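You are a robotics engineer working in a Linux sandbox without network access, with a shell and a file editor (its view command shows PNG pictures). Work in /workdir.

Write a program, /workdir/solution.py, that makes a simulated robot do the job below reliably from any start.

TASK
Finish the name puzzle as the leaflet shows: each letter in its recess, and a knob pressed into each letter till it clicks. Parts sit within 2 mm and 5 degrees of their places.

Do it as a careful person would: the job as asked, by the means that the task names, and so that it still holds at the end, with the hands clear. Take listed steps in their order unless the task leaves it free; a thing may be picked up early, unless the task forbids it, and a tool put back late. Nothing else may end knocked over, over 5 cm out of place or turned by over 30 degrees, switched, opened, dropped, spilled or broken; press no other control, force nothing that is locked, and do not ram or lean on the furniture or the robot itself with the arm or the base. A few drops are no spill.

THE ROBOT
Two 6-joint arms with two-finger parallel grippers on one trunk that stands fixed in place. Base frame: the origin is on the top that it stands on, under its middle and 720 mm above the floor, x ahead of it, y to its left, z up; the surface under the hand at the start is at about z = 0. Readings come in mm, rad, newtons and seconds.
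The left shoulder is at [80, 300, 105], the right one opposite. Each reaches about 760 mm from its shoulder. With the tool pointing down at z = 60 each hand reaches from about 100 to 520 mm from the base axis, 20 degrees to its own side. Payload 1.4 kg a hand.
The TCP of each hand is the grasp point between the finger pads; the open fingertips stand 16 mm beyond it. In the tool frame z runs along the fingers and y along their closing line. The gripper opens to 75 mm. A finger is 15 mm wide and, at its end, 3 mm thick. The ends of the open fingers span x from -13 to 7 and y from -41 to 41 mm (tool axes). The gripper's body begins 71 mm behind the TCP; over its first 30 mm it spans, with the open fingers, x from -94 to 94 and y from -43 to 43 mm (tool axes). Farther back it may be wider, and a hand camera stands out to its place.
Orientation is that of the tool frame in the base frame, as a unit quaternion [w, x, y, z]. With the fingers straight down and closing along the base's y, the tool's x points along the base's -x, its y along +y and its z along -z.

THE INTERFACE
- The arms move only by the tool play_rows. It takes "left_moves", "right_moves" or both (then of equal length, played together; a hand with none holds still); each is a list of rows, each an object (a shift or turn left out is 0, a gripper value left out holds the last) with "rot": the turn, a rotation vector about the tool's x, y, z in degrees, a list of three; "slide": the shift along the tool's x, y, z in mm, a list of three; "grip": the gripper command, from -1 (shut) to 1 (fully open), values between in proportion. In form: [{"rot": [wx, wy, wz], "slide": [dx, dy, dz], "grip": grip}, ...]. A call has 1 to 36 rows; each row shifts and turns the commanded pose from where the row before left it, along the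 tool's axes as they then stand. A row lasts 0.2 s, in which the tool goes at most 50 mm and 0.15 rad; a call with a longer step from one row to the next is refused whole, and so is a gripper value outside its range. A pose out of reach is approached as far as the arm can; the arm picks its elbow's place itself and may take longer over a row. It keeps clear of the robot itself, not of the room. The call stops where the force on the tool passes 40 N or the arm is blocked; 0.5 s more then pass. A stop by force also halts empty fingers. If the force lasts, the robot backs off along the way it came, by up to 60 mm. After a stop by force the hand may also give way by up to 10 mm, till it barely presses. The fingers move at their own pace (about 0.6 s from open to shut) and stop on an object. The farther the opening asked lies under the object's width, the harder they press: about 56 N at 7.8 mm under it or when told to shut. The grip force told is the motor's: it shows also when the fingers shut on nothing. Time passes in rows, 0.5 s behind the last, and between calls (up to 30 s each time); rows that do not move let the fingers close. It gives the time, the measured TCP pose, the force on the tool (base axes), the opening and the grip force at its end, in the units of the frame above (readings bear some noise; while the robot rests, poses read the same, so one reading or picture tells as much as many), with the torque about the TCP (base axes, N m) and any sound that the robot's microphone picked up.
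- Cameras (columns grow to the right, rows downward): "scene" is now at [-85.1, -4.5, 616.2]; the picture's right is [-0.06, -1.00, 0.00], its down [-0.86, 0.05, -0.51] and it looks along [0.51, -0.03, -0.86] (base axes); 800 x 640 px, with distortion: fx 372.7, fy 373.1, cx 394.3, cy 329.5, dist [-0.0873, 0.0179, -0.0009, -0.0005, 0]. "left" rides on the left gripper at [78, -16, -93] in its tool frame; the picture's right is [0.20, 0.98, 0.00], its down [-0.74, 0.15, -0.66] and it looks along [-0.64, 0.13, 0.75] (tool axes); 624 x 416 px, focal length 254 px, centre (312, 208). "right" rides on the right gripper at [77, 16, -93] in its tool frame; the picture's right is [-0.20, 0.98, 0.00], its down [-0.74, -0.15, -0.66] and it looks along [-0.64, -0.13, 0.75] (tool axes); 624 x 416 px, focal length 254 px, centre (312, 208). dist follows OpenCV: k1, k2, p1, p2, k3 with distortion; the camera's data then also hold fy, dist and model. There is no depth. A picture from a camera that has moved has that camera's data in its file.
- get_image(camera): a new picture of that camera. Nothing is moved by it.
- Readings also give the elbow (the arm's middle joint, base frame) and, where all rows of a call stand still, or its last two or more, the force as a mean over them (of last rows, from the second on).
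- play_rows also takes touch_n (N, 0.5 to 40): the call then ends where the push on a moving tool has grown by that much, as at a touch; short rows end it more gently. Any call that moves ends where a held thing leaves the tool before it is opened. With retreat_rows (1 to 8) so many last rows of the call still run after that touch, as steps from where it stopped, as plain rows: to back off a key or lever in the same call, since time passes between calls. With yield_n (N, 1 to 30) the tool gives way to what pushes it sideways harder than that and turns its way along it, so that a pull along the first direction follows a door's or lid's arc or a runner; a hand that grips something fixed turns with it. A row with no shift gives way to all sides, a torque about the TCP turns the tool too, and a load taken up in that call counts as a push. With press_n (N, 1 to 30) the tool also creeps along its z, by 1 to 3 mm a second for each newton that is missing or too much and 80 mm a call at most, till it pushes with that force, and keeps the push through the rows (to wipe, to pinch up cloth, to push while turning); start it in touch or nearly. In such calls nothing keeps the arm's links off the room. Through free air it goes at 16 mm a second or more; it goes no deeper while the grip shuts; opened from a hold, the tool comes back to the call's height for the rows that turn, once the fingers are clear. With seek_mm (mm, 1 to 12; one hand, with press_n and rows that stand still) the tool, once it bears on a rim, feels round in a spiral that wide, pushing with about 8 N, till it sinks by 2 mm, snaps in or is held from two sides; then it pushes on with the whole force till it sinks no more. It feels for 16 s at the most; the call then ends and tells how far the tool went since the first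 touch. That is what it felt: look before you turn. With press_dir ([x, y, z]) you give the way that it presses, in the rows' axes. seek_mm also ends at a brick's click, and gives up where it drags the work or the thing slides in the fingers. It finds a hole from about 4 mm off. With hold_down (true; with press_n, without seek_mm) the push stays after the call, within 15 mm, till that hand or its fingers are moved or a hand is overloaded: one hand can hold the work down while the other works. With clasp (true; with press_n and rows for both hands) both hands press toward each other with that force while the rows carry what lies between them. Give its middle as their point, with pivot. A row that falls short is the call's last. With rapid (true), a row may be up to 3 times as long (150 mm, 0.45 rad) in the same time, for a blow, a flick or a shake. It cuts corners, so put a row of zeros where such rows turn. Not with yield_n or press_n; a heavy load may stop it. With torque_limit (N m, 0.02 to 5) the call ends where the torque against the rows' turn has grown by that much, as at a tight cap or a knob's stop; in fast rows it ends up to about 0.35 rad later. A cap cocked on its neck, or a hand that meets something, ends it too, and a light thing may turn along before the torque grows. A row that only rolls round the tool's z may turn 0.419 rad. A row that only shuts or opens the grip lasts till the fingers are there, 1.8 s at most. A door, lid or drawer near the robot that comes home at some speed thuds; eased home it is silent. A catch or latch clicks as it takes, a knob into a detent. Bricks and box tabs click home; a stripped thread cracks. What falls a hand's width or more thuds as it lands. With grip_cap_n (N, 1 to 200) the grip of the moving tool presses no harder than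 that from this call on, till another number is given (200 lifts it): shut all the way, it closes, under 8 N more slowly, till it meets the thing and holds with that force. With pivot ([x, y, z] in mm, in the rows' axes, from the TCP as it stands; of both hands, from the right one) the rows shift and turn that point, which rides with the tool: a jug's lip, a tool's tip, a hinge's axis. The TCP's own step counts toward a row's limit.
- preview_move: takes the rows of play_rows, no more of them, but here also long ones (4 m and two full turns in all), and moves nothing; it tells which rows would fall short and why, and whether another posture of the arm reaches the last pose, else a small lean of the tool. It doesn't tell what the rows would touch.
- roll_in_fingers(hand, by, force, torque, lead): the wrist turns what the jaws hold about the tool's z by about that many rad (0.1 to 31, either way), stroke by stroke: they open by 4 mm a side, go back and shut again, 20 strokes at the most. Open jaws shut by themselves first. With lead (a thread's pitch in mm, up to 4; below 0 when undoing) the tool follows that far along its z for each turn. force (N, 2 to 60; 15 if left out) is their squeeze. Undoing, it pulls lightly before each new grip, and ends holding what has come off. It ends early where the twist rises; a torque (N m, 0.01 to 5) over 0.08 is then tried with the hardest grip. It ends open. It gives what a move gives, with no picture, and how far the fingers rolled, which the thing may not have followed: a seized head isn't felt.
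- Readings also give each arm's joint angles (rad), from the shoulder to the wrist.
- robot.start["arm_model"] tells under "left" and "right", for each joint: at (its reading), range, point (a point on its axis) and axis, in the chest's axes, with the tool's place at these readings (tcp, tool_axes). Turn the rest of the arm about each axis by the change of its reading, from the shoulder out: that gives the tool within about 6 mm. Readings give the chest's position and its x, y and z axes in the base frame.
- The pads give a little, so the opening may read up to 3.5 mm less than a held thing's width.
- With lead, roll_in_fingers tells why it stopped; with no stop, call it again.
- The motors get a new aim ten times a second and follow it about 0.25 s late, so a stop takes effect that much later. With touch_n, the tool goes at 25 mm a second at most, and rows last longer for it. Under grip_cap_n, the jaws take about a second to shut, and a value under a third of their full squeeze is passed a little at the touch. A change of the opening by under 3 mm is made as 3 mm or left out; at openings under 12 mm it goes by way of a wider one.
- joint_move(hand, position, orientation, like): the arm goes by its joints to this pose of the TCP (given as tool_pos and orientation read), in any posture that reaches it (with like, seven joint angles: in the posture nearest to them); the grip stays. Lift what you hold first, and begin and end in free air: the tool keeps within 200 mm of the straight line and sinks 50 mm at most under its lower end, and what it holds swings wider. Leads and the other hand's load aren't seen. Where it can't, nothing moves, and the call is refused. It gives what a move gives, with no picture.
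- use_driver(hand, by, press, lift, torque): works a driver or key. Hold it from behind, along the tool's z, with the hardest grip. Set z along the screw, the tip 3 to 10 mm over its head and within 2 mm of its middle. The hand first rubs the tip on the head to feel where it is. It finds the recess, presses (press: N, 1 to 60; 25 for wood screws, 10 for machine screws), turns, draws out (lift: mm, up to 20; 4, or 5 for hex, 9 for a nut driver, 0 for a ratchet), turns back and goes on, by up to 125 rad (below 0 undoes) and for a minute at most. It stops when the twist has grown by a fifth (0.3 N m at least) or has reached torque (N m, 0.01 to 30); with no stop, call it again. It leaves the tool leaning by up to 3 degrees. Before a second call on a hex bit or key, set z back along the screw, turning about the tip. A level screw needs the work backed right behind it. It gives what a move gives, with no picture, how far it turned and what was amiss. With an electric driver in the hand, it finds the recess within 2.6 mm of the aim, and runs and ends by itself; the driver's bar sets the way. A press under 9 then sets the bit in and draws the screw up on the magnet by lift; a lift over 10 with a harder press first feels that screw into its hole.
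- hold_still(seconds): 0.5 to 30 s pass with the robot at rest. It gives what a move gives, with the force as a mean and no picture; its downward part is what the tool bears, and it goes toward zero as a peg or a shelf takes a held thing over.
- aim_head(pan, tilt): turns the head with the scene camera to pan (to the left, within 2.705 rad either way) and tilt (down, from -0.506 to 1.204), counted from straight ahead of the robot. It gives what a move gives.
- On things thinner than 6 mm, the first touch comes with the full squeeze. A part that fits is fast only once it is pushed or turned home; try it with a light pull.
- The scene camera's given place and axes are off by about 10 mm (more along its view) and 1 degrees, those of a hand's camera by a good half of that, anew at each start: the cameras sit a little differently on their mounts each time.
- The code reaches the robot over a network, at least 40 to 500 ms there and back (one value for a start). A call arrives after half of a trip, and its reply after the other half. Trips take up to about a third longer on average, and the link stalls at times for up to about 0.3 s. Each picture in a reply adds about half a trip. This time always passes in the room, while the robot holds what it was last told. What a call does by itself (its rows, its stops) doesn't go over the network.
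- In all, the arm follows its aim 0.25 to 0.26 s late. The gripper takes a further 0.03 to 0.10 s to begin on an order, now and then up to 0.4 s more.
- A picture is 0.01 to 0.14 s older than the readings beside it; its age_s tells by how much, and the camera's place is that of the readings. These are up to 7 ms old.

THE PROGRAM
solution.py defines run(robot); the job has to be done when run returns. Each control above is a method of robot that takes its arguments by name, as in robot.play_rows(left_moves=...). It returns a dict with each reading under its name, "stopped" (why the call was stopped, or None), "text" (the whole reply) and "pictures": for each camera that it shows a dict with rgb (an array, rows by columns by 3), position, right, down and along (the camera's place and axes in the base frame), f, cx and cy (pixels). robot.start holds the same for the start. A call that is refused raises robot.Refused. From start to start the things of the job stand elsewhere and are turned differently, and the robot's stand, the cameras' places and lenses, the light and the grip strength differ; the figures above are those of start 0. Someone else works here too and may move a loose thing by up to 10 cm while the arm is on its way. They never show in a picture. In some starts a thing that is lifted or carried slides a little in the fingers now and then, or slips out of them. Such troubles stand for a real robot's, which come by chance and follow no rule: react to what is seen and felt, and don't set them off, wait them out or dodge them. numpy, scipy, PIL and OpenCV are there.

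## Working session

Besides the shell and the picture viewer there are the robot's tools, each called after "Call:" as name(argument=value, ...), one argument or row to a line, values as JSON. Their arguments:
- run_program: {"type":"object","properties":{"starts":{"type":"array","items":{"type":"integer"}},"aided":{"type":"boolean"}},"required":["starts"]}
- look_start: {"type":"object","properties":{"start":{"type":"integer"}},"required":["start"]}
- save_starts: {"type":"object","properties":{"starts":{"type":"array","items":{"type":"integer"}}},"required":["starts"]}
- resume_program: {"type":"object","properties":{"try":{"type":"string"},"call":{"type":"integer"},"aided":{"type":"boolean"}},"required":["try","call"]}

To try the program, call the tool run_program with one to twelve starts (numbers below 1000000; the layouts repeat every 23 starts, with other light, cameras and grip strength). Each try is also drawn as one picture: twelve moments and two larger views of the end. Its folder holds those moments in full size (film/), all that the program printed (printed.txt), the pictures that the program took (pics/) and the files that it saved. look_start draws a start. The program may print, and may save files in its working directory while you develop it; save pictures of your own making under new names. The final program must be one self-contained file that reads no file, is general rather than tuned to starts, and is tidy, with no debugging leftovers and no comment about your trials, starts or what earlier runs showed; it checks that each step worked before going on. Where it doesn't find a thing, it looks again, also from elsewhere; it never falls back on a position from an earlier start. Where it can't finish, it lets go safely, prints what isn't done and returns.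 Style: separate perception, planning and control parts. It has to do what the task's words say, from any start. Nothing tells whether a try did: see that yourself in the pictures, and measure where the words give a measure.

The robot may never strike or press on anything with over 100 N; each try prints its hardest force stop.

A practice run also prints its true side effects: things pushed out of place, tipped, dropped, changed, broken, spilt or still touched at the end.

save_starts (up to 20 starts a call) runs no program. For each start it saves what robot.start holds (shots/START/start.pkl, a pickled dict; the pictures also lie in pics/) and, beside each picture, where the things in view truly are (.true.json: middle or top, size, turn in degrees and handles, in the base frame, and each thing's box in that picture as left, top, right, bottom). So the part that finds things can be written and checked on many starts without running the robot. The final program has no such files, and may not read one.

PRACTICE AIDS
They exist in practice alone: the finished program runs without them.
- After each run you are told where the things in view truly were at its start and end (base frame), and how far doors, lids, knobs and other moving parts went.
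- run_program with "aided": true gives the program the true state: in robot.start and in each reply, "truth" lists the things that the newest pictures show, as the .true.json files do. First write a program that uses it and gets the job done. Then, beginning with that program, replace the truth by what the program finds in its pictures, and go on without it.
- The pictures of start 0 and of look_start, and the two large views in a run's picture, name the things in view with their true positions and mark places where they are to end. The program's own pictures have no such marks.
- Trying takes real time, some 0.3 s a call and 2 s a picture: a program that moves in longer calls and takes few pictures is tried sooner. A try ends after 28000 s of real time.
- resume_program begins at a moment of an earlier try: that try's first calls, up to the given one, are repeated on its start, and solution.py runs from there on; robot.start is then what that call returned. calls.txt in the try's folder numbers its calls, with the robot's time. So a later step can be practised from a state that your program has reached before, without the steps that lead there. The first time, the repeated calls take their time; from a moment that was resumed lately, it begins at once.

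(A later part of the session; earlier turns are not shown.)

```bash
cd /workdir && ls dev dev/src && wc -l dev/src/* && cat dev/build.sh && cat dev/src/10_geometry.py dev/src/20_models.py
```

```text
dev:
a1.py
a2.out
a2.py
b1.py
b2.py
basefits.pkl
basefits2.pkl
bound.pkl
build.sh
c1.py
c10.py
c11.py
c12.py
c13.py
c14.py
c2.py
c3.py
c4.py
c5.py
c6.py
c7.py
c8.py
c9.py
colours.pkl
d1.py
dump.py
e1.py
e10.py
e11.py
e12.py
e2.py
e3.py
e4.py
e5.py
e6.py
e7.py
e8.py
e9.py
ed.py
f1.py
g1.py
g2.py
g3.py
h1.py
h2.py
h3.py
ins.pkl
ins0.pkl
ins1.pkl
k0.py
k1.py
k2.py
k3.py
k4.py
k5.py
k6.py
k7.py
k8.py
kin.py
lay.py
letterposes.pkl
lib.py
lst.py
m1.png
m2.png
m3.png
mont.py
n1.py
n10.py
n11.py
n12.py
n13.py
n14.py
n15.py
n16.py
n17.py
n18.py
n19.py
n1b.py
n2.py
n20.py
n21.py
n22.py
n23.py
n24.py
n24b.py
n25.py
n26.py
n27.py
n28.py
n29.py
n3.py
n30.py
n31.py
n32.py
n33.py
n34.py
n35.py
n3b.py
n4.py
n5.py
n6.py
n7.py
n8.py
n9.py
o0.txt
o1.txt
ov.py
p1.py
p2.py
p3.py
q1.py
r1.py
r2.py
r3.py
s1.py
s2.py
s3.py
s4.py
shelves.pkl
sight.pkl
src
src_bak1
src_bak2
src_bak3
src_bak4
src_bak5
t1.py
tr.sh
ts0.pkl
ts1.pkl
vis0.py
xlib.py

dev/src:
10_geometry.py
20_models.py
30_perception.py
40_parts.py
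45_knobs.py
50_planning.py
55_moves.py
70_control.py
80_job.py
95_dev.py
   138 dev/src/10_geometry.py
   329 dev/src/20_models.py
   404 dev/src/30_perception.py
   137 dev/src/40_parts.py
   191 dev/src/45_knobs.py
   221 dev/src/50_planning.py
   291 dev/src/55_moves.py
   289 dev/src/70_control.py
   557 dev/src/80_job.py
    24 dev/src/95_dev.py
  2581 total
#!/bin/bash
# build.sh [extra file]   -> solution.py with dev hooks ;  build.sh final -> without
cd /workdir
if [ "$1" = final ]; then cat dev/src/[1-8]*.py | grep -v '#DEV$' > solution.py
else cat dev/src/*.py > dev/lib.py; cat dev/lib.py $1 > solution.py; fi
python -m py_compile solution.py && wc -l solution.py
"""Finish the name puzzle: each letter into its recess, then a knob into each letter.

Lengths are in mm and angles in rad.  A pose is a 4 x 4 matrix, in the robot's base frame
unless something else is said; most helpers also take stacks of poses.

The file has five parts: geometry and models, perception, planning, control, and the job.
"""
import copy
import itertools
from collections import Counter
from dataclasses import dataclass, replace

import cv2
import numpy as np
from scipy.ndimage import map_coordinates
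from scipy.optimize import least_squares
from scipy.spatial.transform import Rotation

# ======================================================================================
# Geometry
# ======================================================================================

X, Y, Z = np.eye(3)
DEG = np.pi / 180
invert = np.linalg.inv


def length(vectors):
    return np.linalg.norm(vectors, axis=-1)


def unit(vectors):
    return vectors / np.maximum(length(vectors), 1e-12)[..., None]


def shift(offset):
    """The pose that only shifts."""
    offset = np.asarray(offset, float)
    result = np.tile(np.eye(4), offset.shape[:-1] + (1, 1))
    result[..., :3, 3] = offset
    return result


def turn(axis, angle):
    """The pose that only turns about a unit axis."""
    cross = np.zeros((4, 4))
    cross[:3, :3] = np.cross(np.eye(3), axis)
    angle = np.asarray(angle, float)[..., None, None]
    return np.eye(4) + np.sin(angle) * cross + (1 - np.cos(angle)) * (cross @ cross)


def twist(vector):
    """The pose of a shift and a rotation vector."""
    vector = np.asarray(vector, float)
    return shift(vector[:3]) @ turn(unit(vector[3:]), length(vector[3:]))


def untwist(pose):
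    """The shift and the rotation vector of a pose."""
    return np.concatenate([pose[..., :3, 3], Rotation.from_matrix(pose[..., :3, :3]).as_rotvec()], axis=-1)


def carry(pose, points):
    """Points given in a pose's frame, in the frame around it."""
    points = np.asarray(points, float)
    if pose.ndim == 2:
        return points @ pose[:3, :3].T + pose[:3, 3]
    if points.ndim == 1:
        return pose[..., :3, :3] @ points + pose[..., :3, 3]
    return points @ np.swapaxes(pose[..., :3, :3], -1, -2) + pose[..., None, :3, 3]


def place(pose):
    return pose[..., :3, 3]


def heading(pose):
    return np.arctan2(pose[..., 1, 0], pose[..., 0, 0])


def raised(pose, height):
    return shift(height * Z) @ pose


def at_height(points, z):
    """Points of a plane, given a third coordinate."""
    points = np.asarray(points, float)
    return np.concatenate([points[..., :2], np.broadcast_to(z, points.shape[:-1])[..., None]], axis=-1)


def between(start, end, shares):
    """Poses on the straight way from one pose to another."""
    step = untwist(invert(start) @ end)
    return start @ shift(np.multiply.outer(shares, step[:3])) @ turn(unit(step[3:]), np.multiply(shares, length(step[3:])))


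def rectangle(left, right, near, far):
    return np.array([(left, near), (right, near), (right, far), (left, far)], float)


def circle(count):
    angles = np.arange(count) * 2 * np.pi / count
    return np.stack([np.cos(angles), np.sin(angles)], axis=1)


def sides(polygon):
    """Directions, outward normals and lengths of an anticlockwise polygon's sides."""
    steps = np.roll(polygon, -1, axis=0) - polygon
    along = unit(steps)
    return along, along[:, ::-1] * [1, -1], length(steps)


def grown(polygon, margin):
    normals = sides(polygon)[1]
    before = np.roll(normals, 1, axis=0)
    return polygon + margin * (normals + before) / (1 + (normals * before).sum(1))[:, None]


def along_sides(polygon, spacing, from_corner):
    """Points along a polygon, off its corners, with their sides' directions and normals."""
    rows = []
    for corner, along, normal, size in zip(polygon, *sides(polygon)):
        count = max(1, int((size - 2 * from_corner) / spacing) + 1)
        for distance in size / 2 + spacing * (np.arange(count) - (count - 1) / 2):
            rows.append((corner + distance * along, along, normal))
    return np.moveaxis(np.array(rows), 1, 0)


def hull(points):
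    return cv2.convexHull(np.asarray(points, np.float32))[:, 0]


def depth_in(polygon, points):
    """How far points lie inside a polygon; below zero outside."""
    outline = polygon.astype(np.float32)
    return np.array([cv2.pointPolygonTest(outline, (float(p[0]), float(p[1])), True) for p in points])


# ======================================================================================
# Models: the robot
# ======================================================================================

HANDS = ("left", "right")
SIDE = {"left": 1.0, "right": -1.0}
FINGERS_DOWN = np.diag([-1.0, 1.0, -1.0, 1.0])
FULL_OPENING = 75.0
FINGER_END = 16.0

# Joints: yaw, shoulder, elbow, wrist pitch, wrist side, roll.  The elbow is never let come near straight.
JOINT_LOW = np.array([-2.5, -1.536, 0.6, -1.536, -1.536, -2.059])
JOINT_HIGH = np.array([2.5, 2.059, 3.054, 1.536, 1.536, 2.059])
SHOULDER = np.array([20.0, 0.0, 105.0])
UPPER_ARM = 264.0
FOREARM = np.array([245.0, 0.0, 60.0])
FOOT_PLATE = rectangle(-36, 36, -100, 100)
FOOT_BOX = np.array([38.0, 108.0, 59.0])  # how far the robot keeps its hands from an arm's foot
WRIST_LINK = 74.0
WRIST_TO_TCP = np.array([44.0, 0.0, 166.3])

# A finger in the tool frame, with y counted outward from its pad.
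FINGER_OUTER_EDGE = np.array([(7.26, 2.56, 16.12), (7.32, 7.42, -11.38), (7.65, 25.4, -55.44)])
FINGER_PAD_EDGE = np.array([(6.54, 0.1, 16.03), (-4.75, -0.09, 15.59), (-53.73, 1.53, -41.0)])
FINGER_BALLS = np.array(
    [(x, 1.3, 14.7, 1.3) for x in (5.6, 1.0, -3.8)]
    + [(x, y, z, y) for xs, y, z in (((5, -2, -8), 1.9, 10), ((4.5, -4, -12), 2.5, 4), ((4, -7, -18), 3.3, -4),
                                     ((3, -11, -26), 4.5, -14), ((0, -18, -36), 7.5, -28), ((-3, -30, -58), 11, -44),
                                     ((-5, -45, -84), 13, -60)) for x in xs])


def arm_foot(hand):
    return np.array([60.0, 300.0 * SIDE[hand], 0.0])


def link_poses(hand, joints):
    """Poses of the upper arm, the forearm, the wrist and the tool."""
    yaw, shoulder, elbow, pitch, side, roll = np.moveaxis(joints, -1, 0)
    upper = shift(arm_foot(hand)) @ turn(Z, yaw) @ shift(SHOULDER) @ turn(Y, shoulder)
    fore = upper @ shift(UPPER_ARM * Z) @ turn(Y, elbow - np.pi / 2)
    wrist = fore @ shift(FOREARM) @ turn(Y, pitch - np.pi / 2) @ shift(-WRIST_LINK * Z)
    return upper, fore, wrist, wrist @ turn(X, side) @ turn(Z, roll) @ FINGERS_DOWN @ shift(WRIST_TO_TCP)


def tool_pose(hand, joints):
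    return link_poses(hand, joints)[3]


def solve_joints(hand, tool):
    """Joint angles for a tool pose, whatever the joints' ranges; NaN beyond the arm's length."""
    x, y, z = np.moveaxis(carry(tool, -WRIST_TO_TCP) - arm_foot(hand), -1, 0)
    yaw = np.arctan2(y, x)
    rest = turn(Z, -yaw) @ tool @ FINGERS_DOWN
    side = -np.arcsin(np.clip(rest[..., 1, 2], -1, 1))
    lean = np.arctan2(rest[..., 0, 2], rest[..., 2, 2])
    roll = np.arctan2(rest[..., 1, 0], rest[..., 1, 1])
    out = np.hypot(x, y) - SHOULDER[0] + WRIST_LINK * np.sin(lean)
    up = z - SHOULDER[2] + WRIST_LINK * np.cos(lean)
    span = np.hypot(out, up)
    cosine = (UPPER_ARM ** 2 + span ** 2 - length(FOREARM) ** 2) / (2 * UPPER_ARM * span)
    shoulder = np.arctan2(out, up) - np.arccos(np.where(np.abs(cosine) < 1, cosine, np.nan))
    slope = np.arctan2(FOREARM[2], FOREARM[0]) - np.arctan2(up - UPPER_ARM * np.cos(shoulder),
                                                            out - UPPER_ARM * np.sin(shoulder))
    return np.stack([yaw, shoulder, slope - shoulder + np.pi / 2, lean - slope + np.pi / 2, side, roll], axis=-1)


def joint_room(joints):
    """The least angle left to the end of a joint's range."""
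    return np.nan_to_num(np.minimum(joints - JOINT_LOW, JOINT_HIGH - joints).min(axis=-1), nan=-1.0)


def gravity_moments(joints):
    """The moments in N m with which the arm's own weight turns its joints."""
    _, shoulder, elbow, pitch, side, _ = np.moveaxis(joints, -1, 0)
    lean = shoulder + elbow + pitch - np.pi
    at_wrist = -1.35 * np.sin(lean)
    at_elbow = 5.4 * np.sin(shoulder + elbow - 0.275) + at_wrist
    return np.stack([0 * side, 8.8 * np.sin(shoulder) + at_elbow, at_elbow, at_wrist,
                     -0.48 * np.sin(side) * np.cos(lean), 0 * side], axis=-1)


class Chain:
    """An arm's true kinematics, with the errors of its joint readings.

    Its terms are each joint's offset, gain, play and give under the arm's weight, and the offsets of its foot and its tool.
    """
    MIDDLE = np.array([0.0, 0.2, 1.8, 1.1, 0.0, 0.0])
    USUAL = np.array([np.zeros(6), np.zeros(6), (-2.9, -0.7, -0.5, -0.6, -0.4, -0.9), (0, 0.75, 1.15, 4.6, 0, 0),
                      (2000, 0, -2300, 0, -13.3, 0), (-1000, 0, -1400, 0, -1.7, 0)]) * 1e-3
    SPREAD = np.array([np.full(6, 30), np.full(6, 3), np.full(6, 0.6), (0, 0.2, 0.3, 1.5, 1.5, 0),
                       (7000, 7000, 1000, 6, 6, 1), (600, 600, 700, 3, 3, 3)]) * 1e-3
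    WRIST_SLACK = np.array([0, 0, 0, 2.0, 4.4, 0]) * 1e-3

    def __init__(self, hand):
        self.hand = hand
        self.berth = 0.0  # extra room for the hand to keep from its own arm
        self.set_terms(self.USUAL)

    def set_terms(self, terms):
        self.offset, self.gain, self.play, self.give = terms[:4]
        self.foot = shift(arm_foot(self.hand)) @ twist(terms[4]) @ shift(-arm_foot(self.hand))
        self.tool_offset = twist(terms[5])

    def error(self, readings, trend):
        """What to add to joint readings; trend is the way that each joint last moved."""
        moments = gravity_moments(readings + self.offset)
        return (self.offset + self.gain * (readings - self.MIDDLE) + self.play * trend
                + self.give * (moments - gravity_moments(self.MIDDLE)) + self.WRIST_SLACK * np.tanh(moments / 0.15))

    def links(self, joints):
        upper, fore, wrist, tool = link_poses(self.hand, joints)
        return [self.foot @ link for link in (upper, fore, wrist, tool @ self.tool_offset)]

    def tool(self, joints):
        return self.foot @ tool_pose(self.hand, joints) @ self.tool_offset

    def jacobian(self, joints, point):
        """How a point of the tool moves with each joint, one row for each."""
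        places = carry(self.tool(joints + np.vstack([np.zeros(6), 1e-5 * np.eye(6)])), point)
        return (places[1:] - places[0]) / 1e-5

    def joints_for(self, tool):
        return solve_joints(self.hand, invert(self.foot) @ tool @ invert(self.tool_offset))

    def own_room(self, joints, opening):
        """The hand's room from its own arm's foot, shoulder and upper arm, which the robot guards by its readings."""
        upper, _, _, tool = link_poses(self.hand, joints - self.offset)
        balls = np.vstack([body_balls(self.hand), finger_balls(opening)])
        to_foot = length(np.maximum(np.abs(carry(tool, balls[:, :3]) - arm_foot(self.hand)) - FOOT_BOX, 0))
        limb = carry(invert(upper) @ tool, balls[:, :3])
        to_limb = length(limb - np.clip(limb[..., 2:], 0, UPPER_ARM) * Z) - 30
        return (np.minimum(np.minimum(to_foot, to_limb), length(limb + 4 * Z) - 50) - balls[:, 3]).min(axis=-1) - 3 - self.berth


def finger_points(points, side, opening):
    """Points of the finger on one side, in the tool frame."""
    return points[:, :3] * [1, side, 1] + side * opening / 2 * Y


def finger_balls(opening):
    """Balls (x, y, z, radius) that cover both fingers, in the tool frame."""
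    return np.vstack([np.c_[finger_points(FINGER_BALLS, side, opening), FINGER_BALLS[:, 3]] for side in (-1, 1)])


def body_balls(hand):
    """Balls that cover the gripper's body and its camera, in the tool frame."""
    side = SIDE[hand]
    return np.array([(x, y, -79, 11) for x in (0, -44, -84) for y in (-35, 0, 35)]
                    + [(-44, 0, z, 32) for z in (-105, -135, -166)]
                    + [(-78, 0, -100, 16), (84, -16 * side, -102, 24), (45, -8 * side, -112, 9), (15, 0, -116, 9)], float)


NO_LOAD = np.zeros((0, 4))
WRIST_BALLS = np.array([(0, 0, WRIST_LINK, 42), (52, 0, 0, 42), (62, 0, 15, 40)], float)
FOREARM_BALLS = np.array([(0, 0, 0, 55), (80, 0, 30, 45), (165, 0, 45, 42)], float)

# ======================================================================================
# Models: the puzzle and its work place
# ======================================================================================

# A letter's frame lies in the middle of its underside, x along the name and y up the letter.
NAME = "HAZEL"
OUTLINES = {name: np.array(points, float) for name, points in {
    "H": [(-23, -28), (-8, -28), (-8, -7.6), (8, -7.6), (8, -28), (23, -28), (23, 28), (8, 28), (8, 7.6), (-8, 7.6),
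          (-8, 28), (-23, 28)],
    "A": [(-26, -28), (-10.6, -28), (-7.4, -17.6), (7.4, -17.6), (10.6, -28), (26, -28), (9, 28), (-9, 28)],
    "Z": [(-22, -28), (22, -28), (22, -14), (-2, -14), (22, 14.8), (22, 28), (-22, 28), (-22, 14), (2, 14), (-22, -14.8)],
    "E": [(-21, -28), (21, -28), (21, -14.8), (-6, -14.8), (-6, -6.6), (15, -6.6), (15, 6.6), (-6, 6.6), (-6, 14.8),
          (21, 14.8), (21, 28), (-21, 28)],
    "L": [(-20, -28), (20, -28), (20, -12.8), (-4, -12.8), (-4, 28), (-20, 28)]}.items()}
HOLES = {"H": (0.0, 0.0), "A": (0.0, 15.1), "Z": (0.0, 0.0), "E": (-11.0, 0.0), "L": (-12.0, -8.4)}
LETTER_THICKNESS = 15.0
LETTER_BEVEL = 0.9
HOLE_RADIUS = 2.8
# Range of hue; and how rich the wood or the board can be in that hue, at the least and at the most.
COLOURS = {"H": (332, 369, 0.07, 0.2), "A": (12, 42, 0.25, 0.5), "Z": (42, 66, 0.25, 0.5),
           "E": (85, 165, 0.06, 0.1), "L": (203, 240, 0.07, 0.2)}
# Weights of red, green and blue whose sum falls off from a letter to wood, board and shade alike.
TINTS = {"H": (1, -1, 0), "A": (1, -0.7, -0.3), "Z": (0.3, 0.7, -1), "E": (-0.8, 1, -0.2), "L": (-1, 0, 1)}

# The base's frame lies in the middle of its top, with its axes like those of a seated letter.
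RECESS_PLACES = {"H": -128.0, "A": -61.0, "Z": 5.0, "E": 69.0, "L": 131.0}
RECESS_DEPTH = 4.25
RECESS_RIM = 0.95
RECESS_CHAMFER = 0.55
SHADE_DEPTH = 1.3  # a wall's dark band shows this much below the wall itself
BASE_TOP = 18.0
BASE_OUTLINE = rectangle(-175, 175, -46, 46)
BOARD_TOP = 6.0
BOARD_OUTLINE = rectangle(-420, 420, -140, 100)
STOP_TOP = 12.0
STOPS_OUTLINE = rectangle(-181, 181, -52, 52)
STAND_TOP = 16.0
STAND_PLACES = np.array([(-375, -50), (-375, -5), (-375, 40), (375, -25), (375, 20)], float)
STAND_OUTLINE = rectangle(-9, 9, -9, 9)
# A higher table, the shelf, overhangs the board; the leaflet leans back on it.
SHELF_FRONT, SHELF_UNDERSIDE, SHELF_TOP = 105.0, 104.0, 140.0
LEAFLET_LEAN = 36 * DEG

# A knob's frame lies in the middle of its head, with z toward the peg.  Profile: (z, radius).
KNOB_PROFILE = np.array([(-6.45, 3.9), (-5.6, 5.5), (-4.4, 6.3), (-3.3, 6.55), (2.6, 6.55), (4.2, 5.95), (6.0, 4.35),
                         (7.3, 4.05), (9.5, 4.45), (13.65, 5.35), (13.65, 2.85), (20.5, 2.8), (21.5, 2.2)])
HEAD_RADIUS = 6.5
KNOB_MIDDLE = 7.0 * Z
KNOB_SHOULDER = 13.65
KNOB_TIP = 21.5
KNOB_DROOP = 7 * DEG
PEG_LENGTH = KNOB_TIP - KNOB_SHOULDER


def seat_pose(base, name):
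    """The pose of a letter that lies in its recess."""
    return base @ shift([RECESS_PLACES[name], 0, -RECESS_DEPTH])


def lying_knob(head, direction, droop=KNOB_DROOP):
    """The pose of a knob whose peg points in a direction of the table and droops."""
    return shift(head) @ turn(Z, direction) @ turn(Y, np.pi / 2 + np.asarray(droop))


def standing_knob(mouth):
    """The pose of a knob that stands in a hole, from the pose of the hole's mouth."""
    return mouth @ FINGERS_DOWN @ shift(-KNOB_SHOULDER * Z)


def swing_of(held):
    """How far a held knob's peg points from the tool's z toward its x."""
    return np.arctan2(held[..., 0, 2], held[..., 2, 2])


@dataclass(eq=False)
class Knob:
    """A knob, and how clearly it was last seen."""
    pose: np.ndarray
    clarity: float = 1.0
    name = "knob"
    foot = KNOB_TIP * Z
    shell = np.vstack([at_height(circle(12) * radius, z) for z, radius in KNOB_PROFILE])
    balls = np.array([(0, 0, 0, 6.5), (0, 0, 10.5, 5), (0, 0, 18.5, 3)], float)

    @property
    def middle(self):
        return carry(self.pose, KNOB_MIDDLE)

    def solids(self):
        """Outlines on the table, each with the heights of its bottom and its top."""
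        shell = carry(self.pose, self.shell)
        return [(hull(shell[:, :2]), shell[:, 2].min(), shell[:, 2].max())]


@dataclass(eq=False)
class Letter:
    """A letter; it has no pose while its place is unknown."""
    name: str
    pose: np.ndarray = None
    clarity: float = 0.0
    seated: bool = False
    has_knob: bool = False
    clicked: bool = False
    foot = np.zeros(3)

    @property
    def middle(self):
        return carry(self.pose, LETTER_THICKNESS / 2 * Z)

    @property
    def mouth(self):
        return self.pose @ shift([*HOLES[self.name], LETTER_THICKNESS])

    @property
    def shell(self):
        return np.vstack([at_height(OUTLINES[self.name], z) for z in (0, LETTER_THICKNESS)])

    @property
    def balls(self):
        points = along_sides(grown(OUTLINES[self.name], -2), 10, 0)[0]
        return np.c_[at_height(points, 2.0), np.full(len(points), 2.0)]

    def solids(self):
        shell = carry(self.pose, self.shell)
        own = [(face[:, :2], shell[:, 2].min(), shell[:, 2].max()) for face in np.split(shell, 2)]
        return own + (Knob(standing_knob(self.mouth)).solids() if self.has_knob else [])


class Workplace:
    """What is known of the table: the base, the letters, the loose knobs, and other things that lie about."""

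    def __init__(self, base):
        self.base = base
        self.letters = {name: Letter(name) for name in NAME}
        self.knobs = []
        self.clutter = []

    @property
    def parts(self):
        return [letter for letter in self.letters.values() if letter.pose is not None] + self.knobs

    @property
    def stands(self):
        """The mouths of the holes in the stands that are meant for the knobs."""
        return self.base @ shift(at_height(STAND_PLACES, STAND_TOP - BASE_TOP))

    def forget(self, part):
        if part in self.knobs:
            self.knobs.remove(part)
        elif isinstance(part, Letter):
            part.pose, part.clarity, part.seated = None, 0.0, False

    def is_all_known(self):
        letters = self.letters.values()
        knobs = sum(letter.has_knob for letter in letters) + sum(knob.clarity > 0.5 for knob in self.knobs)
        return all(letter.pose is not None for letter in letters) and knobs >= len(NAME)

    def on_table(self, outline):
        """An outline of the base's frame in the table's coordinates."""
        return carry(self.base, at_height(outline, 0))[..., :2]

    def floor(self, points, margin=0.0):
        """The height of what lies under points: the table, the board, a stop or the base."""
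        local = carry(invert(self.base), at_height(points, BASE_TOP))[..., :2]
        levels = ((BOARD_OUTLINE, BOARD_TOP), (STOPS_OUTLINE, STOP_TOP), (BASE_OUTLINE, BASE_TOP))
        return np.max([top * np.all((local > outline[0] - margin) & (local < outline[2] + margin), axis=-1)
                       for outline, top in levels], axis=0)

    def in_work_area(self, points):
        local = carry(invert(self.base), points)
        return (np.abs(local[..., 0]) < 600) & (local[..., 1] > -290) & (local[..., 1] < 190)
```

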